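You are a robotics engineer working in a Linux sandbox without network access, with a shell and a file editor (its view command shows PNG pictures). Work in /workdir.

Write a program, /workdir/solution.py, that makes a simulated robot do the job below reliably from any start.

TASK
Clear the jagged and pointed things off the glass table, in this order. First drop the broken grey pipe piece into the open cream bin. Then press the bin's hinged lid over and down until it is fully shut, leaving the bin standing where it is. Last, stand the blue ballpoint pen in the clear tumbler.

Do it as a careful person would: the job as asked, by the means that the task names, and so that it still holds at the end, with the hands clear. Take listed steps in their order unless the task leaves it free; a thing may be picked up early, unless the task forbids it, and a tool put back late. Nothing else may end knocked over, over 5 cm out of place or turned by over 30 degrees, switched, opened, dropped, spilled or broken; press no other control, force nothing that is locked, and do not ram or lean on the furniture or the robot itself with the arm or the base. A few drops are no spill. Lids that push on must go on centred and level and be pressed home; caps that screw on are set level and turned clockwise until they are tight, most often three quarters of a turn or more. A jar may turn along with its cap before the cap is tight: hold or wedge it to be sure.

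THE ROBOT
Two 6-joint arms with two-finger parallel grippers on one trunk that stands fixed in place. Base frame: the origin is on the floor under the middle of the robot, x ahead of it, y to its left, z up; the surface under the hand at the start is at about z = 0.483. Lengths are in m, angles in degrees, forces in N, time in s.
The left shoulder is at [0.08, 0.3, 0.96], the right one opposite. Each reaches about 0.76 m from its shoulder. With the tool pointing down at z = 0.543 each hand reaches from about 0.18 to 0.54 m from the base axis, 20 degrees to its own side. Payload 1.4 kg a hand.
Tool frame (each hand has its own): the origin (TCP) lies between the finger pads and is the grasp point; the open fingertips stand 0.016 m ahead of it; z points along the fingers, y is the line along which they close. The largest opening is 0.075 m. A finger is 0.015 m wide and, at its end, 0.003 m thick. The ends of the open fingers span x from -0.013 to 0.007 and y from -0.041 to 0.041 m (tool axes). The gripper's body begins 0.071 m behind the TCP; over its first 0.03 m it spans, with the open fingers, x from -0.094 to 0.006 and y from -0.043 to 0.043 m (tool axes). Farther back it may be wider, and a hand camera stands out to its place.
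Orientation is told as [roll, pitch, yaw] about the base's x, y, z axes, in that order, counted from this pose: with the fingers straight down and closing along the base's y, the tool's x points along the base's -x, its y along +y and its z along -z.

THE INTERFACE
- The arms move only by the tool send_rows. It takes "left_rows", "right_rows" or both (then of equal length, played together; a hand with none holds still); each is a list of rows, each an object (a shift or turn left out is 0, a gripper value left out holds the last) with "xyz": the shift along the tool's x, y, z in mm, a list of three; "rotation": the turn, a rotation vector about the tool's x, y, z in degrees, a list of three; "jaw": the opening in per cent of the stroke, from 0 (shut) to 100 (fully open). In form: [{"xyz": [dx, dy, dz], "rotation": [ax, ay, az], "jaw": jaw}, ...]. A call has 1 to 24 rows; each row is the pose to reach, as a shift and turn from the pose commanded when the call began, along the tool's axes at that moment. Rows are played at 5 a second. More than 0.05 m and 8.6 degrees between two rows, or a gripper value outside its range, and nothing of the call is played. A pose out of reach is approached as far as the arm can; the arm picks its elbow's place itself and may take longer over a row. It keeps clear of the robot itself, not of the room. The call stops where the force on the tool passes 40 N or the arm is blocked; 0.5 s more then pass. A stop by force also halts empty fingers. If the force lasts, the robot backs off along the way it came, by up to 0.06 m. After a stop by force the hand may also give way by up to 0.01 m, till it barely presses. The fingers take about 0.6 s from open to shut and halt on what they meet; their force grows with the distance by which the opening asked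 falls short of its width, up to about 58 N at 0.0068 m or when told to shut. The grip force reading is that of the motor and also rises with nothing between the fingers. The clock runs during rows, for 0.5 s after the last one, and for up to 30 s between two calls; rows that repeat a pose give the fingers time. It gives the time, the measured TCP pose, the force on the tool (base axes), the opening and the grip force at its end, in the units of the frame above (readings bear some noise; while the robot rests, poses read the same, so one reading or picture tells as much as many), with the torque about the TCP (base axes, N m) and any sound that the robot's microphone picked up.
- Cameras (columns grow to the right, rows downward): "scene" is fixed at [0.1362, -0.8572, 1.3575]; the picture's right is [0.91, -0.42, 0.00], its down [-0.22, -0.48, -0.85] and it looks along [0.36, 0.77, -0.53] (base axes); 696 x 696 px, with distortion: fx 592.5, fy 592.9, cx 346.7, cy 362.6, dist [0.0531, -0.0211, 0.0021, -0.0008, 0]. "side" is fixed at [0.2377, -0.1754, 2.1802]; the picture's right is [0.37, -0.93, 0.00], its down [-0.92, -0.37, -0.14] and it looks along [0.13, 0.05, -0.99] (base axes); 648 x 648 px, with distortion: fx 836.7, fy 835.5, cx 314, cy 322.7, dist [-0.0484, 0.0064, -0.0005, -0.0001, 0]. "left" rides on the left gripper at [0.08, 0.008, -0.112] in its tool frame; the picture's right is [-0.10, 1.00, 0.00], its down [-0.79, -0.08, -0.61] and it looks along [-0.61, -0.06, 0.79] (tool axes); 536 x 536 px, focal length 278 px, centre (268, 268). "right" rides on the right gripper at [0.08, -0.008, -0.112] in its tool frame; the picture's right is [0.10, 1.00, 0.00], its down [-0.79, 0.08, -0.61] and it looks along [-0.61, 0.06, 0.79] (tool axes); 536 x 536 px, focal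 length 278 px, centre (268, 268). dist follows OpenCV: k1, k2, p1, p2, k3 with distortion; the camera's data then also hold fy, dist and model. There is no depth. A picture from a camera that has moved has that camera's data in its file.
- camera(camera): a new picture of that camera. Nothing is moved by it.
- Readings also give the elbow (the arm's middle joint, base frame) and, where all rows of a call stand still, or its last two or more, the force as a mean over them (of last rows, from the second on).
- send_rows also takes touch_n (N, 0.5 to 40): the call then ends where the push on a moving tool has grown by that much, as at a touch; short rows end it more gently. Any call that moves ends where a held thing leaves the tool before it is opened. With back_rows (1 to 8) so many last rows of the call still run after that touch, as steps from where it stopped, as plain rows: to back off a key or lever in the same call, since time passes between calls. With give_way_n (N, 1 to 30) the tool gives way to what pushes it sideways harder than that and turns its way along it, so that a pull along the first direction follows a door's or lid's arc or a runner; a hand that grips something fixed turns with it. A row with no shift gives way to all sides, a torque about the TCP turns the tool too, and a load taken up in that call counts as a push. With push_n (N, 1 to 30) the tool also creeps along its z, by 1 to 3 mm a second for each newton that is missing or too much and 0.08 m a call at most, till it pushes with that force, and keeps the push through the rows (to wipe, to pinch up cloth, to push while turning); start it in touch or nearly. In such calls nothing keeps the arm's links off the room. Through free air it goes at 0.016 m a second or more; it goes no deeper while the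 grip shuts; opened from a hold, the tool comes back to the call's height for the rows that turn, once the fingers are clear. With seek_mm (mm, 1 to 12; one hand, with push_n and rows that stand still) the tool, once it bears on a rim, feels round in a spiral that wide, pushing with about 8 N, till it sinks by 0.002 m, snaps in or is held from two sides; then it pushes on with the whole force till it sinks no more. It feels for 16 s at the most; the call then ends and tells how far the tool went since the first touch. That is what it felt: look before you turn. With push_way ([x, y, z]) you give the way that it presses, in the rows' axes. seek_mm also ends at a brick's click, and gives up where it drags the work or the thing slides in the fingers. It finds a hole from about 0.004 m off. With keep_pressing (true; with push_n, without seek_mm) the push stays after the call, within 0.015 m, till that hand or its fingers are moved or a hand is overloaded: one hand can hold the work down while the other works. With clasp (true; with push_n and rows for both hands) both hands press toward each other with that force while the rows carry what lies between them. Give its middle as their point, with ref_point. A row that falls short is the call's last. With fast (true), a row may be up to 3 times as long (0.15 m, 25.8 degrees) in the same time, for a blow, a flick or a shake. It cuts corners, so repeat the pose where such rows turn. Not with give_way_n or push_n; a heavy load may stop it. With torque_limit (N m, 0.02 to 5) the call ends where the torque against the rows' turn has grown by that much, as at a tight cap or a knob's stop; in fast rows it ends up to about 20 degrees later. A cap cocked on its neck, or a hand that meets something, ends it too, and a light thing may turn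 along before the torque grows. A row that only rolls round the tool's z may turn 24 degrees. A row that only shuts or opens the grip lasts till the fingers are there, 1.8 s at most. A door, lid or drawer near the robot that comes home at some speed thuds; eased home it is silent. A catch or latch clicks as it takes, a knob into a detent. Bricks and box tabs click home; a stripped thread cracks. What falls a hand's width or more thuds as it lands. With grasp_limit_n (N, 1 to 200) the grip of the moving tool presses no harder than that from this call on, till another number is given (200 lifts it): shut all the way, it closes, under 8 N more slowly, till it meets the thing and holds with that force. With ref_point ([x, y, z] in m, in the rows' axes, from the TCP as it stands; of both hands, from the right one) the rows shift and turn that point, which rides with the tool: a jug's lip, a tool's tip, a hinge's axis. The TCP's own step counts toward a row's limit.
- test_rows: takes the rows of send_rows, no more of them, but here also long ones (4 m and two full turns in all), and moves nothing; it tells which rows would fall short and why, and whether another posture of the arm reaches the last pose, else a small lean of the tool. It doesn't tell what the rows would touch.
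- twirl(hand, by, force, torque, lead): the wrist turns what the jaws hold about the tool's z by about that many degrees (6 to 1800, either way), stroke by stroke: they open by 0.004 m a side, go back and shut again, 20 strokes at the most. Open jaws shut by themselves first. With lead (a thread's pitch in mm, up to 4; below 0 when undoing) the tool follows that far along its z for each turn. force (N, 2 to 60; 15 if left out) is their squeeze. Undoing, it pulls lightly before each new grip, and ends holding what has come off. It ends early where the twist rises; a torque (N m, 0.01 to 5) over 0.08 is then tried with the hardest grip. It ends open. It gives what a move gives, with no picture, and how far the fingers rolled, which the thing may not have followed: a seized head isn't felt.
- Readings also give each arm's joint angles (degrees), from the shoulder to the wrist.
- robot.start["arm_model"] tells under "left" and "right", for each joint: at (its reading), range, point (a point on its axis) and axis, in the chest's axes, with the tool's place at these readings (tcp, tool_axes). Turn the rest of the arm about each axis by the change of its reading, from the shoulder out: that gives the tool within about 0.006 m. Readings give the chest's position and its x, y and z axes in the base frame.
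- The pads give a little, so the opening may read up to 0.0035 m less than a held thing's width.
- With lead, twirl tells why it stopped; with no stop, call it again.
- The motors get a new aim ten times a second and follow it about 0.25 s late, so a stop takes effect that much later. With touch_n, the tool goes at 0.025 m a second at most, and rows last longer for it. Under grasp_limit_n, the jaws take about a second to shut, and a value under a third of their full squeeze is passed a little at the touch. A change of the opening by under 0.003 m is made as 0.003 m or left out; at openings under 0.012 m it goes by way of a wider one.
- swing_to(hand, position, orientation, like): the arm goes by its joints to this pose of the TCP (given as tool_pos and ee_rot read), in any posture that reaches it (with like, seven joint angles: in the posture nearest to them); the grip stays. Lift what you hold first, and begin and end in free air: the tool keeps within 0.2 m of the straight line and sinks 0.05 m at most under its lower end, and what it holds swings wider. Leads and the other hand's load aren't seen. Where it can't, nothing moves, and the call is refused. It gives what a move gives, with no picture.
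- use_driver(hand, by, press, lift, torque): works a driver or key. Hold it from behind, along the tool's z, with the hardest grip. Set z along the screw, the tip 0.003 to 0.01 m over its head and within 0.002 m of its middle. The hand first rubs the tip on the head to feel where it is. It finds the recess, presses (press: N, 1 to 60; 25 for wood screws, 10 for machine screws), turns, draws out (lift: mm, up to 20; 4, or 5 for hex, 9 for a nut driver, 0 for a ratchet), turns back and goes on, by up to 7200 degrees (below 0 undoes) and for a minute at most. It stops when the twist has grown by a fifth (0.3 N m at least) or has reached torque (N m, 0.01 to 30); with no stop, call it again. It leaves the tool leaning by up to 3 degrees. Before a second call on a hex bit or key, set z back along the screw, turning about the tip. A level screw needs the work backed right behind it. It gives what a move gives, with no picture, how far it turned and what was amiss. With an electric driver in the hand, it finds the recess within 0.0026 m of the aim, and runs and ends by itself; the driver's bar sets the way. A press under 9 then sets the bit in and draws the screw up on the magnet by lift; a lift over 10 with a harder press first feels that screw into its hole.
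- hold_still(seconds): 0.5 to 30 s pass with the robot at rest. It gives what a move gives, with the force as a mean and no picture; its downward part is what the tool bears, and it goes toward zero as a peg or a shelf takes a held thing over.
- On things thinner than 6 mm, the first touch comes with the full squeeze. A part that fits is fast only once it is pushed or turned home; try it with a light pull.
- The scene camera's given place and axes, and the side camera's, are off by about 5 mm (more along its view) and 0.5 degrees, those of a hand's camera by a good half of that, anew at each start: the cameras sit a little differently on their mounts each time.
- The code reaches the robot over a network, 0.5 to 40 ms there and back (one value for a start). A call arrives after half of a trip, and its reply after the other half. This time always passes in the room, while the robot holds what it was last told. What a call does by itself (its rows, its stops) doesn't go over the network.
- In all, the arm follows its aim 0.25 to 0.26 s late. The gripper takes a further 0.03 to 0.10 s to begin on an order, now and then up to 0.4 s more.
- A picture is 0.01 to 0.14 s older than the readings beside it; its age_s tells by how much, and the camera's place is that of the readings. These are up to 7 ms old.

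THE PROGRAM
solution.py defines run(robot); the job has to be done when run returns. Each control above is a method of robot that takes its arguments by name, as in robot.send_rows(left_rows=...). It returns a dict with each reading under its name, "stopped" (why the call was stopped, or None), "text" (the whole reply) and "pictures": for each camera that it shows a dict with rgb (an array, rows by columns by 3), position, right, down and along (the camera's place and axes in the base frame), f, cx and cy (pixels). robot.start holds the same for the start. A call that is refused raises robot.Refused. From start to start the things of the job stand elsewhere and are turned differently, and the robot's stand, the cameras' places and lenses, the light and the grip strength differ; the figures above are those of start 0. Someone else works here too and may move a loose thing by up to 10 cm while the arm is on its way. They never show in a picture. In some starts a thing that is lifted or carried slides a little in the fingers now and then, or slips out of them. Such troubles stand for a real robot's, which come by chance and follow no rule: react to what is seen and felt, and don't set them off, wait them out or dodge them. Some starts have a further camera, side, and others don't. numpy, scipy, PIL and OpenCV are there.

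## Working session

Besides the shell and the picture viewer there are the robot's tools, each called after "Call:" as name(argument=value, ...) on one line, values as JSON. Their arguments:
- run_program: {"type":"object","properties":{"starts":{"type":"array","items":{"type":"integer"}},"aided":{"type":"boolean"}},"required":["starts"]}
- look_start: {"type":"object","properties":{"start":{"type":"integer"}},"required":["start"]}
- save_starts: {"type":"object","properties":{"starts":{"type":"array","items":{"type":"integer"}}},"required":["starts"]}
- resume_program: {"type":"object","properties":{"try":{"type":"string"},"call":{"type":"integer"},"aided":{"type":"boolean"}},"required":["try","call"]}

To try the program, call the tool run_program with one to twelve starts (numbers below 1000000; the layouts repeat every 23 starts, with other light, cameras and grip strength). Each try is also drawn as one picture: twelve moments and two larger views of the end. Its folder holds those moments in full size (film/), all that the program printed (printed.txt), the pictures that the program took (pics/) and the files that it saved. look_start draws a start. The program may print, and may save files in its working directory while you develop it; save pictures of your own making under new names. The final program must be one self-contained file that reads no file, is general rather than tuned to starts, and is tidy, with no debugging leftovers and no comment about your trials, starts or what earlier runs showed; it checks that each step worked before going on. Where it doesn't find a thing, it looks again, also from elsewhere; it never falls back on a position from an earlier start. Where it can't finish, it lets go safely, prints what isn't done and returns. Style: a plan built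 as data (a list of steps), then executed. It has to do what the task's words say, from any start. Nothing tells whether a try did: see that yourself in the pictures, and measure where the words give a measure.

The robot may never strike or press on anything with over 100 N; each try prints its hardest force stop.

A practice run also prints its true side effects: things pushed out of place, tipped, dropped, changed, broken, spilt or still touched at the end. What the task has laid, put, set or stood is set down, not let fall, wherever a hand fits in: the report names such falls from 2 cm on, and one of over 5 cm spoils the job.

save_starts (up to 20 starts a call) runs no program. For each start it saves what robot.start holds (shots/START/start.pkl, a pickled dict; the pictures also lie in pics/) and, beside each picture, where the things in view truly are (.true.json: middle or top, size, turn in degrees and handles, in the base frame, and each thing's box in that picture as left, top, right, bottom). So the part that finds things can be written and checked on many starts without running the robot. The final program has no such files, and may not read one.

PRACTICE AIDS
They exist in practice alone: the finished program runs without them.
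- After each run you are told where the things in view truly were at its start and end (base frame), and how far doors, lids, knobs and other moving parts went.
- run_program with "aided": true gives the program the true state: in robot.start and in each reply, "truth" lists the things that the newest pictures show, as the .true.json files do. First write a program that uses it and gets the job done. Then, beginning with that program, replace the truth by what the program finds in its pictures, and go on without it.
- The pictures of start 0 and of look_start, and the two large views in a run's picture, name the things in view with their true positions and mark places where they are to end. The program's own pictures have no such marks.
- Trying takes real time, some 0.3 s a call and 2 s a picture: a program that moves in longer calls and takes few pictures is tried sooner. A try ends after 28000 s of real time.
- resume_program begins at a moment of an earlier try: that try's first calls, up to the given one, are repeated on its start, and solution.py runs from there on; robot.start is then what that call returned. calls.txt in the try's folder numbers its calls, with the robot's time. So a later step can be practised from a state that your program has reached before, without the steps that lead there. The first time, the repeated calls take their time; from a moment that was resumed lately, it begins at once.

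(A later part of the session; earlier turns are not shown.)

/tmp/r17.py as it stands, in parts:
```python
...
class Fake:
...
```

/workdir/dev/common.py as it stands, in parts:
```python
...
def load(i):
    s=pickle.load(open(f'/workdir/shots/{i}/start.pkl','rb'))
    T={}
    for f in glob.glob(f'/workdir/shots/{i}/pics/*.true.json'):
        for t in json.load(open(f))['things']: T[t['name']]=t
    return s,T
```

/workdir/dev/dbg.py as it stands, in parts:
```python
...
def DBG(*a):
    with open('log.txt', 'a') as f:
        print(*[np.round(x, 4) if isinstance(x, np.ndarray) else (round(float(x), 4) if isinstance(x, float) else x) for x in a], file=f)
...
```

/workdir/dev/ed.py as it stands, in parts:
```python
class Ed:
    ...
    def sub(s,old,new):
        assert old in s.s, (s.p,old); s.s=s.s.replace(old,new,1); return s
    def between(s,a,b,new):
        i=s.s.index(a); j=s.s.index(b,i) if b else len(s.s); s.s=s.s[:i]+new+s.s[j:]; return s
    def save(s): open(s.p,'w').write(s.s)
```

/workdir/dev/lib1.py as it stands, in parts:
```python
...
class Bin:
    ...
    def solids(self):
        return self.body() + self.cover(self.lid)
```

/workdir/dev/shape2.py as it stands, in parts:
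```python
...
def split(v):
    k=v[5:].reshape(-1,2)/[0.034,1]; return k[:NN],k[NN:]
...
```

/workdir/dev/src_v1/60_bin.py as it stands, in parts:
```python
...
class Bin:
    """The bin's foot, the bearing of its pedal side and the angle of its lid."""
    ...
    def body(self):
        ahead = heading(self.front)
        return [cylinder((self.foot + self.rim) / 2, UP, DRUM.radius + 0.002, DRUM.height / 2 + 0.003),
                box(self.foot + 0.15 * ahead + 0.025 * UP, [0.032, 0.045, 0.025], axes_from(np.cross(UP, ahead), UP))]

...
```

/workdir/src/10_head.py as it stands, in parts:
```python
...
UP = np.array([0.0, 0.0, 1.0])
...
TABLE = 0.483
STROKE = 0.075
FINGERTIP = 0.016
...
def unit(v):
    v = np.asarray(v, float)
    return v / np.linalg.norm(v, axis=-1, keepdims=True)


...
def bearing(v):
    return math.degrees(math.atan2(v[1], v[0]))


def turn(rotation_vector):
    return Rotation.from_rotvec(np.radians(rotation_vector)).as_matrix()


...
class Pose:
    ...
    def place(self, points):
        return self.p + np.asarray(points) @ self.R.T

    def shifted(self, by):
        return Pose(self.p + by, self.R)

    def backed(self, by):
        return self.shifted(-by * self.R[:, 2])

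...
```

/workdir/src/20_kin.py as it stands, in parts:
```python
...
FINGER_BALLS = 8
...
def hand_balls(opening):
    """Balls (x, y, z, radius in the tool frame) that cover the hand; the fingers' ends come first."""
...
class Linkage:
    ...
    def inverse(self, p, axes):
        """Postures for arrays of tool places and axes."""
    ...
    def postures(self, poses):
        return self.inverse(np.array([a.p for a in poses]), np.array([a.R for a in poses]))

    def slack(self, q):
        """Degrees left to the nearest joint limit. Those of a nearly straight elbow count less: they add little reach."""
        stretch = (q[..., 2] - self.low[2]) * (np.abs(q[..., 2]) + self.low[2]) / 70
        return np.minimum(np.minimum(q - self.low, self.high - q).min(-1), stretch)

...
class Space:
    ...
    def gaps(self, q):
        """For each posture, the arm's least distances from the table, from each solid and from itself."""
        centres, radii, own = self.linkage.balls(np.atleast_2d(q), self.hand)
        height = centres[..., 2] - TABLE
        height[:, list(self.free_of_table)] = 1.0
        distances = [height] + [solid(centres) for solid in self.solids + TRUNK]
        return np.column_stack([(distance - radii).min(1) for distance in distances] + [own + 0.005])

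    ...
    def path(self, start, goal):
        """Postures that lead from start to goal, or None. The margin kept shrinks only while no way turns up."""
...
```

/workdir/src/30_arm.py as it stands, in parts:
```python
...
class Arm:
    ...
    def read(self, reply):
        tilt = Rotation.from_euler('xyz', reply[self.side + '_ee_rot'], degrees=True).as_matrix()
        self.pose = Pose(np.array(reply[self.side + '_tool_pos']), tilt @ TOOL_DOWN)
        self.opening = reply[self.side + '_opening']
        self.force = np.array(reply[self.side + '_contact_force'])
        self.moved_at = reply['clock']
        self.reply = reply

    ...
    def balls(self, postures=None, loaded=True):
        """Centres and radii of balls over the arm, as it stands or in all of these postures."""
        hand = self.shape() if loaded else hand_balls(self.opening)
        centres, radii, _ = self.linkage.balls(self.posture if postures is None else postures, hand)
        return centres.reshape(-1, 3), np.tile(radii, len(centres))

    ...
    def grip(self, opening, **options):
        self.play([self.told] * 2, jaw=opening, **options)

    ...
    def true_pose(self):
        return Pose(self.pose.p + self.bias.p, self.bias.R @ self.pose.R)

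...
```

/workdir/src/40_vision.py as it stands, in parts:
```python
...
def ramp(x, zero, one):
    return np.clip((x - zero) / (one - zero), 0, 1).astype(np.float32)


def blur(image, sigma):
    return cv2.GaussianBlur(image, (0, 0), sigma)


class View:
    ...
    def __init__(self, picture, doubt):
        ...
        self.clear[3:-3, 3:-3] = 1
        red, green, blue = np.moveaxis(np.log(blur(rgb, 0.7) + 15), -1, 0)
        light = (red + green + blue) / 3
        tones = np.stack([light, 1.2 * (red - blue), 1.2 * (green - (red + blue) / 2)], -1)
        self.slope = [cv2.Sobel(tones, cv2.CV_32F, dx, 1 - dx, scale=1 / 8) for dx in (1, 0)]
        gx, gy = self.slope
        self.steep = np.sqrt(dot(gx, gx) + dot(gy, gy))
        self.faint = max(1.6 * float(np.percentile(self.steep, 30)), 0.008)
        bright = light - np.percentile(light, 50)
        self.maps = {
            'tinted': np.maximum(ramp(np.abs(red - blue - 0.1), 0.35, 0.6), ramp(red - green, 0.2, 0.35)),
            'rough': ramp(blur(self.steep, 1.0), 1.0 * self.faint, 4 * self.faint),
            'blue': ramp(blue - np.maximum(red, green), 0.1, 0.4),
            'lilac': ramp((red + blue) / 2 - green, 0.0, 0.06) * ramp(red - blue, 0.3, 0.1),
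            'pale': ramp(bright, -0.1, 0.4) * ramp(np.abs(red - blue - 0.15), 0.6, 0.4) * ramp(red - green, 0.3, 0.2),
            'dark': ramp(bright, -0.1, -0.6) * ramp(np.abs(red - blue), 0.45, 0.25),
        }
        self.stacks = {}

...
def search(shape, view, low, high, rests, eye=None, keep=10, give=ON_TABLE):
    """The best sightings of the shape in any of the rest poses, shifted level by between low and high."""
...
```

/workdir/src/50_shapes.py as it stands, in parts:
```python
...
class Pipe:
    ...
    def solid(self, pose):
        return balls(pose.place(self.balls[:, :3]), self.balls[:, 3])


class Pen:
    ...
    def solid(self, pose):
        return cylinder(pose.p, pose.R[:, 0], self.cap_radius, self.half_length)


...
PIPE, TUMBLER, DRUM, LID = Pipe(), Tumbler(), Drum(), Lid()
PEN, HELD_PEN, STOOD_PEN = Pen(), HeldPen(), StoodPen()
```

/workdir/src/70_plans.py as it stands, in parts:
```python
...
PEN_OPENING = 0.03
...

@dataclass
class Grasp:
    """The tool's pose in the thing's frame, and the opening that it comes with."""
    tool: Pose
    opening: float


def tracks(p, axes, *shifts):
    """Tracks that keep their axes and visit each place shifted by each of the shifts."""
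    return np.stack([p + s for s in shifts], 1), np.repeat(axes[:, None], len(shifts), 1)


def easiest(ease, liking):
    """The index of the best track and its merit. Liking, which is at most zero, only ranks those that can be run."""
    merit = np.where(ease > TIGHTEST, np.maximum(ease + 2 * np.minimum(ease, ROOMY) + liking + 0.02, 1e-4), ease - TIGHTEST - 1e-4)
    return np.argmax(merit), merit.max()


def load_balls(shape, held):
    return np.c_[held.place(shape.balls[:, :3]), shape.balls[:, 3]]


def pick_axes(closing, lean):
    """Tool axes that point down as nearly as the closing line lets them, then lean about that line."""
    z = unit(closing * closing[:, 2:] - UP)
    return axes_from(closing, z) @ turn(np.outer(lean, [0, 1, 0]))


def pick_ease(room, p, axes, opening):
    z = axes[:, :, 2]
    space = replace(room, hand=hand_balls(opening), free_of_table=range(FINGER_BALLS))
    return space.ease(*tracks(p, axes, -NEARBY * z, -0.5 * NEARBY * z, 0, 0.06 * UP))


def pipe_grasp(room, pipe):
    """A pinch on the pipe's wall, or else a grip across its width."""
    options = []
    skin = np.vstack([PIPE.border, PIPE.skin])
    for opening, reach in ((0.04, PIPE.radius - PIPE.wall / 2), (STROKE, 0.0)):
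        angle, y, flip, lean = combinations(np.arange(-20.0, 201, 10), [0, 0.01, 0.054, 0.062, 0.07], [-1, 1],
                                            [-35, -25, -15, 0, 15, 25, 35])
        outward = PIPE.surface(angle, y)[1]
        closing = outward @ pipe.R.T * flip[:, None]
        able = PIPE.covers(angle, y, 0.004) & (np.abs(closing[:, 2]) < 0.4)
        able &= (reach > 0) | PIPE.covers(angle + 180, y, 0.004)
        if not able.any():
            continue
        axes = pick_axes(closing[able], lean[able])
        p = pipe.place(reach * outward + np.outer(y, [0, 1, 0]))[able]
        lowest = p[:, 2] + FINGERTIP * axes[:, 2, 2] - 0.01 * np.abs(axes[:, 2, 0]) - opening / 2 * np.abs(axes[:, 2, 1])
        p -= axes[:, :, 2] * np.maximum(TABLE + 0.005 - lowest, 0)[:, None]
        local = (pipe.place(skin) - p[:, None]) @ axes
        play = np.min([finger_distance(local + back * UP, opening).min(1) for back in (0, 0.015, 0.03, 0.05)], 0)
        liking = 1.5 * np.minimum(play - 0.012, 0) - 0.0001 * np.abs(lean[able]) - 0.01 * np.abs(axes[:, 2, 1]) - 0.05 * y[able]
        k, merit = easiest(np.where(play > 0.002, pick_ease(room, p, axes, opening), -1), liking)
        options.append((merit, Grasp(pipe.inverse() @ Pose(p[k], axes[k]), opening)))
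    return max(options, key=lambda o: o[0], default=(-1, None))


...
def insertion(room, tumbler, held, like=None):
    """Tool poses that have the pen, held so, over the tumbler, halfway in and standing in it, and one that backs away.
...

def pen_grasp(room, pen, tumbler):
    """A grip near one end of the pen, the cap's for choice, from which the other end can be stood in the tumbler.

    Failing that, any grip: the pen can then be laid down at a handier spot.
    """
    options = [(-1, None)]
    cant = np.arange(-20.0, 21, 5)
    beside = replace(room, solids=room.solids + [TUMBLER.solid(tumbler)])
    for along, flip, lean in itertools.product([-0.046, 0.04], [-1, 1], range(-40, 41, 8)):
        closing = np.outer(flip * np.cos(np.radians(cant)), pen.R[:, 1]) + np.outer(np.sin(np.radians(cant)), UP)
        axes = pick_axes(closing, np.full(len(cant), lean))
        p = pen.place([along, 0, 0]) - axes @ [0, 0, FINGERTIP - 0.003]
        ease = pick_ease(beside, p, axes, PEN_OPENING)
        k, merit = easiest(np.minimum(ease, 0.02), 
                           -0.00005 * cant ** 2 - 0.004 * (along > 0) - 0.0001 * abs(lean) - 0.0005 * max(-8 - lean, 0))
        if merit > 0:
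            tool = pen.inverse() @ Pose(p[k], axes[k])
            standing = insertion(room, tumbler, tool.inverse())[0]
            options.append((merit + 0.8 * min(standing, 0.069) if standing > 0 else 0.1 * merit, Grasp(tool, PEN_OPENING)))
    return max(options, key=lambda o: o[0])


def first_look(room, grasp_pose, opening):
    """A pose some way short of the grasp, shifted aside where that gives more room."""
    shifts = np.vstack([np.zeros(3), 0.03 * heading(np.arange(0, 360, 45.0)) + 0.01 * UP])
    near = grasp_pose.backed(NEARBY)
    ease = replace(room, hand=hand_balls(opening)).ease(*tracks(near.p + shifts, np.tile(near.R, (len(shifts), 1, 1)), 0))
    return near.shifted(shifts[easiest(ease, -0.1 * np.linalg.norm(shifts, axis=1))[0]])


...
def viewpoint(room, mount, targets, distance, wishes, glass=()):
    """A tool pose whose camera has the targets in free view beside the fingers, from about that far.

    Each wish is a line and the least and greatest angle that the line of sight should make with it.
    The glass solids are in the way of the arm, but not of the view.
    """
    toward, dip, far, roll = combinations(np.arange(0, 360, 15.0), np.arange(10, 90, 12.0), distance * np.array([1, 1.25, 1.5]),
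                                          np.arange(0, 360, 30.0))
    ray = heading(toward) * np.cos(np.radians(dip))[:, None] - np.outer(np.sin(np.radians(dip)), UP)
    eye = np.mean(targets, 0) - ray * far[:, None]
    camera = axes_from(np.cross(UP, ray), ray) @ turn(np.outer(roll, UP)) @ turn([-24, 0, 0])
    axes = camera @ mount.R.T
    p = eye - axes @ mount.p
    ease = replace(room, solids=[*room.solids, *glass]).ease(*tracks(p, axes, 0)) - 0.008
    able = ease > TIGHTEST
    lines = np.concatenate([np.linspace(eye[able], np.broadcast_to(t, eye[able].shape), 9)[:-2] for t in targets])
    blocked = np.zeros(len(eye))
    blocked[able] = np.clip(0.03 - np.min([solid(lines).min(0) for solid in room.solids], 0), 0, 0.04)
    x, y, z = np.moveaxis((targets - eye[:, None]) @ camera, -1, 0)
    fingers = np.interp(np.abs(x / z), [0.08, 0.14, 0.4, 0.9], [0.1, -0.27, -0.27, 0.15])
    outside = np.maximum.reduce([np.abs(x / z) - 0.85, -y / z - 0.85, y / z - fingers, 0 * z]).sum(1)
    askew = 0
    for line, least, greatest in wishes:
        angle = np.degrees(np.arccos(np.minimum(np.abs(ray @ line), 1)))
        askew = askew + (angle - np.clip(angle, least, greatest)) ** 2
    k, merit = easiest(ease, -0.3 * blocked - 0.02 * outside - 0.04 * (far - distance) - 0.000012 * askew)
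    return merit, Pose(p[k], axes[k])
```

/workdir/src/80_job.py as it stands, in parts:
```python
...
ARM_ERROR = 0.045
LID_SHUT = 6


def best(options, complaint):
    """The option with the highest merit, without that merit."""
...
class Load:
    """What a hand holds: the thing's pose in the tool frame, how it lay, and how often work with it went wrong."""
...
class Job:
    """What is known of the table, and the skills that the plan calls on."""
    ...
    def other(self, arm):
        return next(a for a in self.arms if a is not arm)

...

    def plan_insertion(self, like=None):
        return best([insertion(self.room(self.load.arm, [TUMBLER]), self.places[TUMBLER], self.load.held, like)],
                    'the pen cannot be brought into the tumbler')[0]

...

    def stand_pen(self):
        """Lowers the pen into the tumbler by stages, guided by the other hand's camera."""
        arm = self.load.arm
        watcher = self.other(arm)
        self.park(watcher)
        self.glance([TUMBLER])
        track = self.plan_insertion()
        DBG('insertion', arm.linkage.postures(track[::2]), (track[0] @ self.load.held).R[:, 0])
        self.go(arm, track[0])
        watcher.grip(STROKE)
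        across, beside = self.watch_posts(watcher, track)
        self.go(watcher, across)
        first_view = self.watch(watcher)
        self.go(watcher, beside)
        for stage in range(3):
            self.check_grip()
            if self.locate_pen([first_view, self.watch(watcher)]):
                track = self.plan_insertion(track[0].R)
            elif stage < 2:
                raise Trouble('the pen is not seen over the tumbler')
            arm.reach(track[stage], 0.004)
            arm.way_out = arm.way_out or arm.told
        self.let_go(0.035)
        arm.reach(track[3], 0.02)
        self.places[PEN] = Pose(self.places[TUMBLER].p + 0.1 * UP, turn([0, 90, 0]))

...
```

View /workdir/start0/pics/000_side.png

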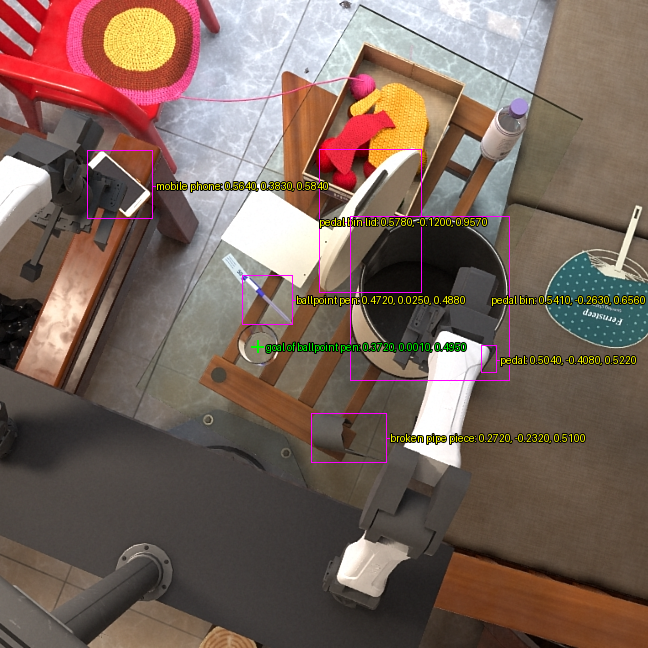

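```bash
cd /workdir && cat dev/ed.py dev/vt.py dev/t_pen_plan.py; python - <<'E'
import glob,re,numpy as np
J=[]
for d in sorted(glob.glob('runs/01[4-9]_*')):
    prev=None; posts=[]
    for l in open(d+'/log.txt'):
        if l.startswith('===== stand'): prev=None; posts=[]
        if l.startswith('post'): posts.append(np.array(re.search(r'\[(.*?)\]',l).group(1).split(),float))
        if l.startswith('  swing'):
            b=np.array(re.search(r'bias \[(.*?)\]',l).group(1).split(),float)
            if prev is not None: J.append((np.linalg.norm(b-prev),d[5:],np.degrees(np.arccos(min(1,abs(posts[0]@posts[1])))) if len(posts)>1 else -1))
            prev=b
print(len(J),[(round(a),b,round(c)) for a,b,c in sorted(J)[-10:]])
E
```

```text
class Ed:
    def __init__(s,p): s.p='/workdir/src/'+p; s.s=open(s.p).read()
    def sub(s,old,new):
        assert old in s.s, (s.p,old); s.s=s.s.replace(old,new,1); return s
    def between(s,a,b,new):
        i=s.s.index(a); j=s.s.index(b,i) if b else len(s.s); s.s=s.s[:i]+new+s.s[j:]; return s
    def save(s): open(s.p,'w').write(s.s)
import sys; sys.path.insert(0,'/workdir/dev')
from common import *; from mont import mont
import time
exec(''.join(open('/workdir/'+f).read() for f in ['src/10_head.py','dev/dbg.py','src/20_kin.py','src/30_arm.py','src/40_vision.py','src/50_shapes.py','src/60_bin.py','src/70_plans.py']))
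np.set_printoptions(precision=3,suppress=True,linewidth=200)
def true_pose(name,T):
    if name=='pipe':
        t=T['broken pipe piece']; R=turn(t['yaw']*UP); return Pose(np.array([*t['centre'][:2],0.504])-R[:,1]*0.038,R)
    if name=='pen':
        t=T['ballpoint pen']; return Pose(np.array([*t['centre'][:2],0.4877]),turn(t['yaw']*UP))
    if name=='tum':
        t=T['tumbler']; return Pose(np.array([*t.get('top',t.get('centre'))[:2],TABLE]),np.eye(3))
    if name=='bin':
        t=T['pedal bin']; return Pose(np.array([*t['centre'][:2],TABLE]),turn((t['yaw']-90)*UP))
SH={'pipe':PIPE,'pen':PEN,'tum':TUMBLER,'bin':DRUM}
def draw(shape,view,s,sz=250,others=(),g=0.8):
    _,u,_=edge_pixels(shape,view,s.pose,s.eye); allu=np.vstack([u]+[edge_pixels(shape,view,o.pose,o.eye)[1] for o in others])
    lo,hi=np.maximum(allu.min(0),0),np.minimum(allu.max(0),view.size); c=(lo+hi)/2; h=max(hi-lo)/2+8; kk=sz/2/h
    M=np.array([[kk,0,sz/2-kk*c[0]],[0,kk,sz/2-kk*c[1]]])
    im=cv2.warpAffine(view.rgb[...,::-1]*(0.6+0.4*view.clear[...,None]).astype('f'),M,(sz,sz),flags=cv2.INTER_CUBIC).astype(float)
    im=(255*np.clip(im/max(np.percentile(im,95),1),0,1)**g).astype(np.uint8).copy()
    for p in u: cv2.circle(im,tuple(int(round(a)) for a in M@np.r_[p,1]),1,(255,0,0),-1)
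    for o in others:
        for p in edge_pixels(shape,view,o.pose,o.eye)[1]: cv2.circle(im,tuple(int(round(a)) for a in M@np.r_[p,1]),1,(0,0,255),-1)
    return im
def dyaw(a,b): return (bearing(a.R[:,0])-bearing(b.R[:,0])+180)%360-180

class Fake:
    def __init__(s,st): s.start=st
def DBG2(*a): pass
def DBG(*a): pass
import sys; sys.path.insert(0,'/workdir/dev')
exec(open('/workdir/dev/vt.py').read())
exec(open('/workdir/src/80_job.py').read())
from multiprocessing import Pool
def one(a):
    i,k=a
    s,T=load(i); job=Job(Fake(s))
    b=true_pose('bin',T); job.bin=Bin(b.p,bearing(b.R[:,0]),0)
    pen,tum=true_pose('pen',T),true_pose('tum',T)
    rng=np.random.default_rng(i*100+k)
    while k:
        p=Pose(pen.p+rng.uniform(0.05,0.12)*heading(rng.uniform(0,360)),turn(rng.uniform(0,360)*UP) if k>1 else pen.R)
        pts=p.place(PEN.balls[:,:3])
        if min(so(pts).min() for so in job.bin.body()+[TUMBLER.solid(tum)])>0.02 and p.p[0]>0.2: pen=p; break
    job.places={PEN:pen,TUMBLER:tum}
    t=time.time()
    opts=[(*pen_grasp(job.room(arm,[PEN,TUMBLER],alone=True),pen,tum),arm) for arm in job.arms]
    m,g,arm=max(opts,key=lambda o:o[0]); t=time.time()-t
    if m<0: return f'{i} {k} NONE pen {pen.p[:2]} {bearing(pen.R[:,0]):.0f}', None
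    P=pen@g.tool; el=np.degrees(np.arcsin(unit((P.backed(0.015)@arm.mount).p-P.place([0,0,0.013]))[2]))
    room=job.room(arm,[PEN,TUMBLER],alone=True)
    mi,track=insertion(room,tum,g.tool.inverse())
    sp=replace(room,solids=room.solids+[TUMBLER.solid(tum)],hand=hand_balls(0.03)[4:])
    ci=sp.clearance(arm.linkage.postures(track)).min()
    sp=replace(sp,hand=hand_balls(0.03),free_of_table=range(FINGER_BALLS))
    cp=sp.clearance(arm.linkage.postures([P.backed(0.1),P.backed(0.05),P,P.shifted(0.06*UP)])).min()
    lean=np.degrees(np.arccos(abs((track[0]@g.tool.inverse()).R[2,0])))
    posts=''
    if mi>0:
        job.places.pop(PEN); job.load=Load(arm,PEN,g.tool.inverse(),pen); arm.load=load_balls(PEN,job.load.held); arm.opening=0.01
        arm.told=track[0]; w=job.other(arm)
        try:
            ps=job.watch_posts(w,track); r=job.room(w)
            sights=[unit((track[0]@job.load.held).p-(p@w.mount).p) for p in ps]
            posts='posts clear %s angle %.0f'%(np.round(1000*r.clearance(w.linkage.postures(ps))),np.degrees(np.arccos(sights[0]@sights[1])))
        except Trouble as e: posts='NO POSTS'
    return f'{i} {k} {arm.side:5} m {m:.3f} along {g.tool.p[0]:.3f} el {el:.0f} cant {np.degrees(np.arcsin(P.R[2,1])):.0f} clear {cp*1000:.0f} ins {mi:.3f} clear {ci*1000:.0f} lean {lean:.0f} {posts} t {t:.0f}', (el,cp,ci,mi)
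if __name__=='__main__':
    ks=[int(x) for x in sys.argv[1].split(',')]
    with Pool(2) as p: res=p.map(one,[(i,k) for k in ks for i in range(23)],1)
    for r,v in res:
        if len(sys.argv)>2 or v is None or v[0]<45 or min(v[1:3])<0.01 or 'NO' in r: print(r)
    v=np.array([v for _,v in res if v]); print('n',len(res),'el<45',(v[:,0]<45).sum(),'pick<10',(v[:,1]<0.01).sum(),'ins<10',(v[:,2]<0.01).sum(),'no ins',(v[:,3]<0).sum())Traceback (most recent call last):
  File "<stdin>", line 5, in <module>
FileNotFoundError: [Errno 2] No such file or directory: 'runs/017_start17/log.txt'
```

```bash
cd /workdir && python - <<'E'
import sys; sys.path.insert(0,'dev')
from ed import Ed
Ed('40_vision.py').sub("""        bright = light - np.percentile(light, 50)
""","""        bright = light - np.percentile(light, 50)
        grain = np.linalg.norm(np.dstack([g - blur(g, 1.0) for g in self.slope]), axis=-1)
""").sub("ramp(blur(self.steep, 1.0), 1.0 * self.faint, 4 * self.faint)","ramp(blur(grain, 1.0), 0.5 * self.faint, 2 * self.faint)").save()
Ed('70_plans.py').sub("""    lines = np.concatenate([np.linspace(eye[able], np.broadcast_to(t, eye[able].shape), 9)[:-2] for t in targets])
    blocked = np.zeros(len(eye))
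    blocked[able] = np.clip(0.03 - np.min([solid(lines).min(0) for solid in room.solids], 0), 0, 0.04)
""","""    lines = np.linspace(eye[able, None], targets, 9)[1:-2]
    blocked = np.zeros(len(eye))
    blocked[able] = np.clip(0.02 - np.min([solid(lines).min(0) for solid in room.solids], 0), 0, 0.04).sum(1)
""").sub("""        k, merit = easiest(np.minimum(ease, 0.02), 
                           -0.00005 * cant ** 2 - 0.004 * (along > 0) - 0.0001 * abs(lean) - 0.0005 * max(-8 - lean, 0))
""","""        liking = -0.00005 * cant ** 2 - 0.015 * (along > 0) - 0.0001 * abs(lean) - 0.0005 * max(-8 - lean, 0)
        k, merit = easiest(np.minimum(ease, 0.02), liking)
""").save()
Ed('80_job.py').between("    def plan_insertion(self","    def stand_pen(self)",'''    def insertion(self, like=None):
        return insertion(self.room(self.load.arm, [TUMBLER]), self.places[TUMBLER], self.load.held, like)

    def watch_posts(self, watcher, track):
        """Two poses, well apart, from which the watcher sees the tumbler and the pen over it; their merit comes first."""
        arm, tumbler, pen = self.load.arm, self.places[TUMBLER], track[0] @ self.load.held
        room = self.room(watcher, [TUMBLER])
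        room.solids.append(balls(*arm.balls(arm.linkage.postures(track), loaded=False)))
        targets = np.array([tumbler.p, tumbler.p + TUMBLER.height * UP, pen.p, track[0].p])

        def post(*wishes):
            merit, pose = viewpoint(room, watcher.mount, targets, 0.22, wishes, [TUMBLER.solid(tumbler)])
            return merit, pose, unit(pen.p - (pose @ watcher.mount).p)

        merit, beside, sight = post((track[0].R[:, 1], 0, 30), (UP, 60, 90))
        second_merit, across, second_sight = post((sight, 70, 90), (pen.R[:, 0], 45, 90))
        DBG('posts', merit, second_merit, sight, second_sight, np.degrees(np.arccos(min(1, sight @ second_sight))))
        return (min(merit, second_merit) if abs(sight @ second_sight) < 0.87 else -1), across, beside

    def watched_insertion(self, watcher):
        """The track into the tumbler, from whichever side suits both hands best, and the watcher's two posts."""
        handiest = self.insertion()[1][0].R
        options = [(-1,)]
        for spin in (0, 45, -45, 90, -90, 135, -135, 180):
            merit, track = self.insertion(turn(spin * UP) @ handiest)
            if merit > 0 and max(option[0] for option in options) < WELL_WATCHED:
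                watch_merit, *posts = self.watch_posts(watcher, track)
                DBG('  side', spin, merit, watch_merit)
                options.append((min(merit, watch_merit), track, *posts))
        return best(options, 'the pen cannot be brought into the tumbler in view of the other hand')

''').sub("""        track = self.plan_insertion()
""","""        watcher.grip(STROKE)
        track, across, beside = self.watched_insertion(watcher)
""").sub("""        watcher.grip(STROKE)
        across, beside = self.watch_posts(watcher, track)
""","").sub("""                track = self.plan_insertion(track[0].R)
""","""                track, = best([self.insertion(track[0].R)], 'the pen cannot be brought into the tumbler')
""").sub("LID_SHUT = 6\n","LID_SHUT = 6\nWELL_WATCHED = 0.05\n").save()
s=open('dev/t_pen_plan.py').read()
i=s.index("    sp=replace(room"); j=s.index("if __name__")
s=s[:i]+'''    sp=replace(room,solids=room.solids+[TUMBLER.solid(tum)],hand=hand_balls(0.03),free_of_table=range(FINGER_BALLS))
    cp=sp.gaps(arm.linkage.postures([P.backed(0.1),P.backed(0.05),P,P.shifted(0.06*UP)])).min()
    posts=''; ci=-1; wm=-1
    if mi>0:
        for a in job.arms: a.told=a.linkage.pose(a.rest)
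        job.places.pop(PEN); job.load=Load(arm,PEN,g.tool.inverse(),pen); arm.load=load_balls(PEN,job.load.held); arm.opening=0.01
        w=job.other(arm); t2=time.time()
        try:
            track,*ps=job.watched_insertion(w); t2=time.time()-t2; wm=job.watch_posts(w,track)[0]
            ci=replace(room,solids=room.solids+[TUMBLER.solid(tum)],hand=hand_balls(0.03)[4:]).gaps(arm.linkage.postures(track)).min()
            arm.told=track[0]; r=job.room(w)
            lean=np.degrees(np.arccos(abs((track[0]@g.tool.inverse()).R[2,0])))
            sights=[unit((track[0]@job.load.held).p-(p@w.mount).p) for p in ps]
            posts='lean %.0f watch %.3f clear %s angle %.0f t %.0f'%(lean,wm,np.round(1000*r.gaps(w.linkage.postures(ps)).min(1)),np.degrees(np.arccos(sights[0]@sights[1])),t2)
        except Trouble as e: posts='NO POSTS'
    return f'{i} {k} {arm.side:5} m {m:.3f} along {g.tool.p[0]:.3f} el {el:.0f} cant {np.degrees(np.arcsin(P.R[2,1])):.0f} clear {cp*1000:.0f} ins {mi:.3f} clear {ci*1000:.0f} {posts} t {t:.0f}', (el,cp,ci,mi)
'''+s[j:]
open('dev/t_pen_plan.py','w').write(s)
E
OMP_NUM_THREADS=1 OPENBLAS_NUM_THREADS=1 timeout 570 python dev/t_pen_plan.py 0 all
```

```text
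0 0 left  m 0.112 along -0.046 el 59 cant -5 clear 31 ins 0.062 clear 26 lean 29 watch 0.038 clear [26. 36.] angle 55 t 8 t 0
1 0 left  m 0.115 along -0.048 el 68 cant 0 clear 29 ins 0.064 clear 31 lean 23 watch 0.036 clear [21. 37.] angle 35 t 9 t 0
2 0 left  m 0.091 along -0.046 el 60 cant 5 clear 32 ins 0.039 clear 13 lean 29 watch 0.053 clear [34. 33.] angle 47 t 7 t 0
3 0 left  m 0.099 along 0.044 el 74 cant -5 clear 21 ins 0.070 clear 31 lean 16 watch 0.043 clear [33. 31.] angle 45 t 9 t 1
4 0 right m 0.092 along 0.040 el 58 cant 10 clear 19 ins 0.061 clear 24 lean 16 watch 0.047 clear [31. 23.] angle 56 t 12 t 0
5 0 left  m 0.115 along -0.048 el 69 cant 0 clear 29 ins 0.065 clear 32 lean 23 watch 0.043 clear [21. 27.] angle 44 t 9 t 1
6 0 right m 0.091 along -0.044 el 51 cant 5 clear 19 ins 0.050 clear 25 lean 23 watch 0.052 clear [19. 37.] angle 78 t 1 t 1
7 0 left  m 0.110 along -0.046 el 59 cant -5 clear 33 ins 0.063 clear 28 lean 23 watch 0.041 clear [24. 28.] angle 38 t 8 t 1
8 0 right m 0.093 along -0.044 el 52 cant -10 clear 16 ins 0.051 clear 25 lean 23 watch 0.046 clear [33. 24.] angle 62 t 11 t 0
9 0 left  m 0.111 along -0.050 el 76 cant 0 clear 23 ins 0.070 clear 34 lean 16 watch 0.039 clear [29. 21.] angle 43 t 9 t 0
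10 0 left  m 0.112 along -0.048 el 68 cant 5 clear 27 ins 0.062 clear 32 lean 23 watch 0.040 clear [23. 37.] angle 55 t 9 t 1
11 0 left  m 0.063 along 0.044 el 43 cant -5 clear 18 ins 0.028 clear 5 lean 23 watch 0.060 clear [34. 27.] angle 63 t 7 t 0
12 0 left  m 0.110 along -0.048 el 67 cant -5 clear 27 ins 0.066 clear 32 lean 23 watch 0.047 clear [35. 32.] angle 44 t 10 t 1
13 0 left  m 0.116 along -0.050 el 76 cant 0 clear 23 ins 0.070 clear 33 lean 16 watch 0.038 clear [24. 32.] angle 45 t 10 t 1
14 0 left  m 0.112 along -0.048 el 67 cant -5 clear 27 ins 0.063 clear 29 lean 23 watch 0.041 clear [23. 37.] angle 36 t 9 t 1
15 0 left  m 0.099 along -0.051 el 36 cant 0 clear 27 ins 0.057 clear 14 lean 8 watch 0.053 clear [29. 22.] angle 44 t 10 t 1
16 0 left  m 0.107 along -0.048 el 68 cant 5 clear 24 ins 0.057 clear 13 lean 29 watch 0.037 clear [38. 36.] angle 58 t 7 t 1
17 0 left  m 0.094 along 0.044 el 76 cant 0 clear 23 ins 0.062 clear 14 lean 29 watch 0.038 clear [32. 30.] angle 38 t 6 t 1
18 0 left  m 0.098 along 0.042 el 67 cant -5 clear 27 ins 0.064 clear 28 lean 16 watch 0.037 clear [40. 23.] angle 46 t 11 t 1
19 0 right m 0.087 along -0.044 el 52 cant 0 clear 18 ins 0.034 clear 18 lean 29 watch 0.048 clear [30. 35.] angle 46 t 10 t 1
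20 0 right m 0.101 along -0.053 el 28 cant 0 clear 24 ins 0.065 clear 22 lean 8 watch 0.060 clear [39. 33.] angle 51 t 2 t 1
21 0 left  m 0.098 along 0.042 el 68 cant 0 clear 29 ins 0.063 clear 28 lean 16 watch 0.044 clear [32. 32.] angle 38 t 9 t 0
22 0 left  m 0.101 along -0.048 el 65 cant -10 clear 25 ins 0.059 clear 28 lean 23 watch 0.047 clear [23. 34.] angle 67 t 9 t 1
n 23 el<45 3 pick<10 0 ins<10 1 no ins 0
```

```bash
cd /workdir && python - <<'E'
import sys; sys.path.insert(0,'dev')
from ed import Ed
Ed('70_plans.py').sub("0.015 * (along > 0)","0.008 * (along > 0)").save()
Ed('80_job.py').between("        handiest = self.insertion()","        return best(options, 'the pen cannot be brought into the tumbler in","""        handiest = self.insertion()[1][0].R
        options = [(-1,)]
        for spin in (0, 40, -40, 80, -80, 130, -130, 180):
            merit, track = self.insertion(turn(spin * UP) @ handiest)
            watch_merit, *posts = self.watch_posts(watcher, track) if merit > 0 else (-1,)
            DBG('  side', spin, merit, watch_merit)
            if watch_merit > 0:
                options.append((merit + watch_merit, track, *posts))
""").sub("WELL_WATCHED = 0.05\n","").save()
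E
OMP_NUM_THREADS=1 OPENBLAS_NUM_THREADS=1 timeout 570 python dev/t_pen_plan.py 0,1 all
```

```text
0 0 left  m 0.112 along -0.046 el 59 cant -5 clear 31 ins 0.062 clear 26 lean 29 watch 0.038 clear [26. 36.] angle 55 t 9 t 1
1 0 left  m 0.115 along -0.048 el 68 cant 0 clear 29 ins 0.064 clear 32 lean 23 watch 0.032 clear [24. 37.] angle 55 t 10 t 0
2 0 left  m 0.091 along -0.046 el 60 cant 5 clear 32 ins 0.039 clear 13 lean 29 watch 0.053 clear [34. 33.] angle 47 t 8 t 0
3 0 left  m 0.106 along 0.044 el 74 cant -5 clear 21 ins 0.070 clear 31 lean 16 watch 0.043 clear [33. 31.] angle 45 t 11 t 1
4 0 right m 0.099 along 0.040 el 58 cant 10 clear 19 ins 0.061 clear 24 lean 16 watch 0.047 clear [31. 23.] angle 56 t 14 t 0
5 0 left  m 0.115 along -0.048 el 69 cant 0 clear 29 ins 0.065 clear 32 lean 23 watch 0.043 clear [21. 27.] angle 44 t 11 t 1
6 0 right m 0.091 along -0.044 el 51 cant 5 clear 19 ins 0.050 clear 25 lean 23 watch 0.052 clear [19. 37.] angle 78 t 13 t 1
7 0 left  m 0.110 along -0.046 el 59 cant -5 clear 33 ins 0.063 clear 28 lean 23 watch 0.041 clear [24. 28.] angle 38 t 10 t 1
8 0 right m 0.093 along -0.044 el 52 cant -10 clear 16 ins 0.051 clear 25 lean 23 watch 0.046 clear [33. 24.] angle 62 t 13 t 1
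9 0 left  m 0.111 along -0.050 el 76 cant 0 clear 23 ins 0.070 clear 34 lean 16 watch 0.039 clear [29. 21.] angle 43 t 9 t 0
10 0 left  m 0.112 along -0.048 el 68 cant 5 clear 27 ins 0.062 clear 32 lean 23 watch 0.040 clear [23. 37.] angle 55 t 9 t 1
11 0 left  m 0.070 along 0.044 el 43 cant -5 clear 18 ins 0.028 clear 5 lean 23 watch 0.060 clear [34. 27.] angle 63 t 7 t 0
12 0 left  m 0.110 along -0.048 el 67 cant -5 clear 27 ins 0.066 clear 32 lean 23 watch 0.047 clear [35. 32.] angle 44 t 11 t 1
13 0 left  m 0.116 along -0.050 el 76 cant 0 clear 23 ins 0.070 clear 33 lean 16 watch 0.038 clear [24. 32.] angle 45 t 11 t 1
14 0 left  m 0.112 along -0.048 el 67 cant -5 clear 27 ins 0.063 clear 29 lean 23 watch 0.041 clear [23. 37.] angle 36 t 9 t 1
15 0 left  m 0.099 along -0.051 el 36 cant 0 clear 27 ins 0.057 clear 14 lean 8 watch 0.053 clear [29. 22.] angle 44 t 10 t 1
16 0 left  m 0.107 along -0.048 el 68 cant 5 clear 24 ins 0.057 clear 16 lean 29 watch 0.052 clear [38. 39.] angle 45 t 7 t 1
17 0 left  m 0.101 along 0.044 el 76 cant 0 clear 23 ins 0.062 clear 14 lean 29 watch 0.038 clear [32. 30.] angle 38 t 6 t 1
18 0 left  m 0.105 along 0.042 el 67 cant -5 clear 27 ins 0.064 clear 28 lean 16 watch 0.037 clear [40. 23.] angle 46 t 11 t 1
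19 0 right m 0.087 along -0.044 el 52 cant 0 clear 18 ins 0.034 clear 18 lean 29 watch 0.048 clear [30. 35.] angle 46 t 10 t 1
20 0 right m 0.101 along -0.053 el 28 cant 0 clear 24 ins 0.065 clear 22 lean 8 watch 0.060 clear [39. 33.] angle 51 t 13 t 1
21 0 left  m 0.105 along 0.042 el 68 cant 0 clear 29 ins 0.063 clear 28 lean 16 watch 0.044 clear [32. 32.] angle 38 t 8 t 0
22 0 left  m 0.101 along -0.048 el 65 cant -10 clear 25 ins 0.059 clear 28 lean 23 watch 0.037 clear [22. 34.] angle 67 t 8 t 1
0 1 NONE pen [ 0.554 -0.001] -113
1 1 left  m 0.109 along -0.050 el 75 cant 10 clear 17 ins 0.069 clear 33 lean 16 watch 0.035 clear [25. 37.] angle 54 t 10 t 0
2 1 left  m 0.101 along -0.048 el 68 cant 0 clear 29 ins 0.048 clear 17 lean 29 watch 0.048 clear [34. 27.] angle 47 t 7 t 0
3 1 left  m 0.096 along 0.040 el 60 cant 0 clear 19 ins 0.052 clear 19 lean 23 watch 0.042 clear [32. 20.] angle 45 t 11 t 1
4 1 right m 0.117 along -0.048 el 68 cant -5 clear 23 ins 0.070 clear 34 lean 16 watch 0.049 clear [31. 25.] angle 55 t 13 t 1
5 1 right m 0.086 along 0.047 el 27 cant 5 clear 26 ins 0.059 clear 18 lean 16 watch 0.056 clear [36. 37.] angle 42 t 11 t 1
6 1 right m 0.088 along 0.047 el 28 cant 0 clear 35 ins 0.060 clear 16 lean 8 watch 0.057 clear [30. 34.] angle 48 t 12 t 1
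7 1 left  m 0.087 along 0.047 el 28 cant -5 clear 20 ins 0.060 clear 16 lean 8 watch 0.048 clear [33. 30.] angle 56 t 10 t 0
8 1 left  m 0.097 along -0.051 el 36 cant -5 clear 19 ins 0.057 clear 17 lean 16 watch 0.061 clear [37. 36.] angle 58 t 8 t 0
9 1 left  m 0.099 along -0.050 el 76 cant 0 clear 23 ins 0.070 clear 34 lean 16 watch 0.039 clear [29. 21.] angle 43 t 9 t 0
10 1 right m 0.096 along -0.054 el 20 cant -5 clear 19 ins 0.071 clear 28 lean 8 watch 0.060 clear [32. 33.] angle 39 t 12 t 1
11 1 left  m 0.060 along 0.044 el 43 cant 15 clear 19 ins 0.028 clear 5 lean 23 watch 0.051 clear [32. 38.] angle 44 t 8 t 0
12 1 left  m 0.102 along -0.046 el 59 cant -5 clear 22 ins 0.055 clear 28 lean 23 watch 0.050 clear [23. 36.] angle 49 t 10 t 1
13 1 left  m 0.115 along -0.048 el 67 cant -5 clear 27 ins 0.066 clear 28 lean 23 watch 0.032 clear [25. 37.] angle 45 t 10 t 1
14 1 left  m 0.043 along -0.044 el 50 cant 20 clear 4 ins 0.043 clear 22 lean 29 watch 0.047 clear [30. 37.] angle 45 t 10 t 0
15 1 left  m 0.099 along -0.053 el 28 cant 5 clear 20 ins 0.065 clear 22 lean 8 watch 0.048 clear [27. 33.] angle 51 t 11 t 1
16 1 left  m 0.101 along 0.044 el 76 cant 0 clear 23 ins 0.062 clear 14 lean 29 watch 0.037 clear [21. 32.] angle 33 t 7 t 1
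17 1 left  m 0.062 along 0.044 el 44 cant 10 clear 14 ins 0.028 clear 6 lean 29 watch 0.060 clear [38. 33.] angle 73 t 7 t 1
18 1 right m 0.100 along -0.053 el 28 cant 0 clear 26 ins 0.064 clear 19 lean 16 watch 0.046 clear [37. 33.] angle 47 t 9 t 1
19 1 right m 0.082 along -0.044 el 52 cant 0 clear 12 ins 0.034 clear 18 lean 29 watch 0.048 clear [30. 35.] angle 46 t 11 t 0
20 1 left  m 0.078 along -0.048 el 52 cant 0 clear 19 ins 0.021 clear 3 lean 23 watch 0.060 clear [32. 37.] angle 61 t 8 t 0
21 1 left  m 0.107 along 0.044 el 74 cant -5 clear 21 ins 0.070 clear 31 lean 16 watch 0.043 clear [40. 31.] angle 31 t 9 t 0
22 1 left  m 0.102 along 0.044 el 76 cant 5 clear 21 ins 0.065 clear 29 lean 16 watch 0.049 clear [37. 34.] angle 51 t 9 t 1
n 46 el<45 12 pick<10 1 ins<10 4 no ins 0
```

```bash
cd /workdir && cat > dev/t_tight.py <<'E'
exec(open('/workdir/dev/t_pen_plan.py').read().split("def one")[0])
for i in (11,17,2,16):
    s,T=load(i); job=Job(Fake(s)); b=true_pose('bin',T); job.bin=Bin(b.p,bearing(b.R[:,0]),0)
    pen,tum=true_pose('pen',T),true_pose('tum',T); job.places={PEN:pen,TUMBLER:tum}
    opts=[(*pen_grasp(job.room(arm,[PEN,TUMBLER],alone=True),pen,tum),arm) for arm in job.arms]
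    m,g,arm=max(opts,key=lambda o:o[0]); room=job.room(arm,[PEN,TUMBLER],alone=True)
    mi,track=insertion(room,tum,g.tool.inverse())
    sp=replace(room,solids=room.solids+[TUMBLER.solid(tum)],hand=hand_balls(0.03)[4:])
    q=arm.linkage.postures(track); print(i,[round(o[0],3) for o in opts],tum.p,q[2],arm.linkage.slack(q).min().round(), (1000*sp.gaps(q).min(0)).round())
E
python dev/t_tight.py
```

```text
11 [np.float64(0.07), np.float64(0.061)] [0.312 0.103 0.483] [-60.14   90.663  60.539  60.6    42.227  47.305] 21.0 [ 71. 221. 376. 141. 327. 255. 152. 193. 161. 190.   5.  30.  83.  97.  36.]
17 [np.float64(0.101), np.float64(0.085)] [0.321 0.137 0.483] [-49.276  67.757 102.222   8.326  52.632 -78.189] 22.0 [ 99. 337. 488. 108. 279. 317. 171. 222. 167. 165.  26.  35.  53. 126.  34.]
2 [np.float64(0.091), np.float64(0.081)] [0.248 0.113 0.483] [-23.146  73.14  120.338 -27.818 -59.974  73.55 ] 14.0 [ 75. 418. 571.  13. 291. 445. 261. 284. 259. 259.  26.  22.  92. 170.  31.]
16 [np.float64(0.107), np.float64(0.094)] [0.331 0.113 0.483] [-53.48   71.581  93.441  17.402  60.518 -83.956] 13.0 [ 82. 293. 446. 133. 280. 287. 150. 204. 148. 157.  28.  28.  57. 110.  31.]
```

```bash
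cd /workdir && python - <<'E'
import sys; sys.path.insert(0,'dev')
from ed import Ed
Ed('70_plans.py').between("@dataclass\nclass Grasp:","def tracks(",'''@dataclass
class Grasp:
    """The tool's pose in the thing's frame, the opening that it comes with, and the thing's pose in the tool frame once held."""
    tool: Pose
    opening: float
    held: Pose


''').sub("""        options.append((merit, Grasp(pipe.inverse() @ Pose(p[k], axes[k]), opening)))
""","""        tool = pipe.inverse() @ Pose(p[k], axes[k])
        options.append((merit, Grasp(tool, opening, tool.inverse())))
""").between("def pen_grasp(","def first_look(",'''def pen_grasp(room, pen, tumbler):
    """A grip near one end of the pen, the cap's for choice, from which the other end can be stood in the tumbler.

    Failing that, any grip: the pen can then be laid down at a handier spot.
    Fingers that have to come askew swing the pen into line as they shut.
    """
    options = [(-1, None)]
    cant = np.arange(-20.0, 21, 5)
    beside = replace(room, solids=room.solids + [TUMBLER.solid(tumbler)])
    for along, flip, lean, skew in itertools.product([-0.046, 0.04], [-1, 1], range(-40, 41, 8), [0, -20, 20, -35, 35]):
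        grip, axes = pen.place([along, 0, 0]), turn(skew * UP) @ pen.R
        lined_up = Pose(grip - along * axes[:, 0], axes)
        if skew and min(solid(lined_up.place(PEN.balls[:, :3])).min() for solid in beside.solids) < 0.02:
            continue
        closing = np.outer(flip * np.cos(np.radians(cant)), axes[:, 1]) + np.outer(np.sin(np.radians(cant)), UP)
        axes = pick_axes(closing, np.full(len(cant), lean))
        p = grip - axes @ [0, 0, FINGERTIP - 0.003]
        opening = PEN_OPENING + 0.0002 * abs(skew)
        liking = -0.00005 * cant ** 2 - 0.008 * (along > 0) - 0.0001 * abs(lean) - 0.0005 * max(-8 - lean, 0)
        k, merit = easiest(np.minimum(pick_ease(beside, p, axes, opening), 0.02), liking)
        if merit > 0:
            tool = Pose(p[k], axes[k])
            options.append((merit * (1 - abs(skew) / 50), Grasp(pen.inverse() @ tool, opening, tool.inverse() @ lined_up)))
    return max(((merit + 0.8 * min(standing, 0.069) if standing > 0 else 0.1 * merit, grasp) for merit, grasp in options[1:]
                for standing in [insertion(room, tumbler, grasp.held)[0]]), key=lambda o: o[0], default=options[0])


''').save()
E
grep -n "grasp.tool.inverse()" src/*.py
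```

```text
src/80_job.py:194:        self.load = Load(arm, shape, grasp.tool.inverse(), arm.pose @ grasp.tool.inverse())
src/80_job.py:259:            return (merit if merit < 0 else min(merit, 1.2 * drop_pose(room, self.bin, grasp.tool.inverse())[0])), grasp
```

```bash
cd /workdir && python - <<'E'
import sys; sys.path.insert(0,'dev')
from ed import Ed
Ed('70_plans.py').between("def pen_grasp(","def first_look(",'''def pen_grasps(room, pen, skew):
    """Grips near either end of the pen, with their merits. Fingers that come askew swing the pen into line as they shut."""
    cant, opening = np.arange(-20.0, 21, 5), PEN_OPENING + 0.0002 * abs(skew)
    line = turn(skew * UP) @ pen.R
    for along, flip, lean in itertools.product([-0.046, 0.04], [-1, 1], range(-40, 41, 8)):
        grip = pen.place([along, 0, 0])
        lined_up = Pose(grip - along * line[:, 0], line)
        if skew and min(solid(lined_up.place(PEN.balls[:, :3])).min() for solid in room.solids) < 0.02:
            continue
        closing = np.outer(flip * np.cos(np.radians(cant)), line[:, 1]) + np.outer(np.sin(np.radians(cant)), UP)
        axes = pick_axes(closing, np.full(len(cant), lean))
        p = grip - axes @ [0, 0, FINGERTIP - 0.003]
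        liking = -0.00005 * cant ** 2 - 0.008 * (along > 0) - 0.0001 * abs(lean) - 0.0005 * max(-8 - lean, 0)
        k, merit = easiest(np.minimum(pick_ease(room, p, axes, opening), 0.02), liking)
        if merit > 0:
            tool = Pose(p[k], axes[k])
            yield merit, Grasp(pen.inverse() @ tool, opening, tool.inverse() @ lined_up)


def pen_grasp(room, pen, tumbler):
    """A grip from which the pen can be stood in the tumbler; failing that, any: it can then be laid down at a handier spot."""
    options = [(-1, None)]
    beside = replace(room, solids=room.solids + [TUMBLER.solid(tumbler)])
    for skew in (0, -20, 20, -35, 35):
        if skew == 0 or max(merit for merit, _ in options) < 0.06:
            for merit, grasp in pen_grasps(beside, pen, skew):
                standing = insertion(room, tumbler, grasp.held)[0]
                merit = merit + 0.8 * min(standing, 0.069) if standing > 0 else 0.1 * merit
                options.append((merit * (1 - abs(skew) / 80), grasp))
    return max(options, key=lambda o: o[0])


''').save()
Ed('80_job.py').sub("Load(arm, shape, grasp.tool.inverse(), arm.pose @ grasp.tool.inverse())","Load(arm, shape, grasp.held, arm.pose @ grasp.held)").sub("self.bin, grasp.tool.inverse())","self.bin, grasp.held)").save()
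s=open('dev/t_pen_plan.py').read().replace('g.tool.inverse()','g.held').replace("along {g.tool.p[0]:.3f}","along {g.tool.p[0]:.3f} skew {np.degrees(np.arcsin(g.tool.R[0,1])):.0f}")
open('dev/t_pen_plan.py','w').write(s)
E
cat > dev/t_reach.py <<'E'
exec(open('/workdir/dev/t_pen_plan.py').read().split("def one")[0])
s,T=load(0); job=Job(Fake(s)); b=true_pose('bin',T); job.bin=Bin(b.p,bearing(b.R[:,0]),0)
tum=Pose(np.array([0.3,0.05,TABLE]),np.eye(3))
def one(a):
    x,y=a; out=''
    for yaw in (0,45,90,135):
        pen=Pose(np.array([x,y,0.4877]),turn(yaw*UP)); job.places={PEN:pen,TUMBLER:tum}
        if min(so(pen.place(PEN.balls[:,:3])).min() for so in job.bin.body()+[TUMBLER.solid(tum)])<0.01: out+=' '; continue
        c='.'
        for skew,ch in ((0,'#'),(20,'2'),(-20,'2'),(35,'3'),(-35,'3')):
            if any(True for arm in job.arms for _ in pen_grasps(job.room(arm,[PEN],alone=True),pen,skew)): c=ch; break
        out+=c
    return out
ys=np.arange(0.25,-0.41,-0.05); xs=np.arange(0.66,0.13,-0.04)
with Pool(2) as p: res=p.map(one,[(x,y) for x in xs for y in ys])
print('     ',' '.join('%5.2f'%y for y in ys))
for i,x in enumerate(xs): print('%.2f  '%x,'| '.join(res[i*len(ys):(i+1)*len(ys)]))
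E
OMP_NUM_THREADS=1 OPENBLAS_NUM_THREADS=1 timeout 570 python dev/t_reach.py
```

```text
       0.25  0.20  0.15  0.10  0.05  0.00 -0.05 -0.10 -0.15 -0.20 -0.25 -0.30 -0.35 -0.40
0.66   ....| ##..| #...| #...| ....| ....| ....| ....|    .|     |     |     |  .  | ... 
0.62   ....| ##..| ##3.| ##.#| #..#| #..#| #...| .  .|     |     |     |     |     |  .  
0.58   .#.3| ###2| ####| ####| ####| ####| #22#| #  3|     |     |     |     |     |     
0.54   .#.3| ####| ####| ####| ####| ####| ####| #   |     |     |     |     |     |     
0.50   .#.3| ####| ####| ####| ####| ####| ####| ##  |     |     |     |     |     |     
0.46   .###| ####| ####| ####| ####| ####| ####| ##  |  .  |     |     |     |     |     
0.42   .###| ####| ####| ####| ####| ####| ####| ####|  #  |     |     |     |     |   # 
0.38   .###| ####| ####| # ##|  ###| ### | ####| ####| ### |  ## |   # |   ##|   ##| ####
0.34   .#.#| ####| ####| #  #|     | ##  | ####| ####| ####| ####| ####| ####| ####| ####
0.30   .#.#| ####| ## 2| #   |     | #   | ## #| ####| ####| ####| ####| ####| ####| ####
0.26   .#.#| ####| ##2#| 2#  |     | 2  #| ####| ####| ####| ####| ####| ####| ####| ####
0.22   .3##| ####| ####| 2## |  ###| 2 ##| ####| ####| ####| ####| ####| ####| ####| #3.3
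0.18   .3##| ####| ####| ####| 2###| 2###| ####| ####| ####| ####| ####| ####| ###.| ....
0.14   ...#| #2##| ####| ####| 3#2#| 2#2#| ##2#| ####| ####| ####| ####| ###2| .#..| ....
```

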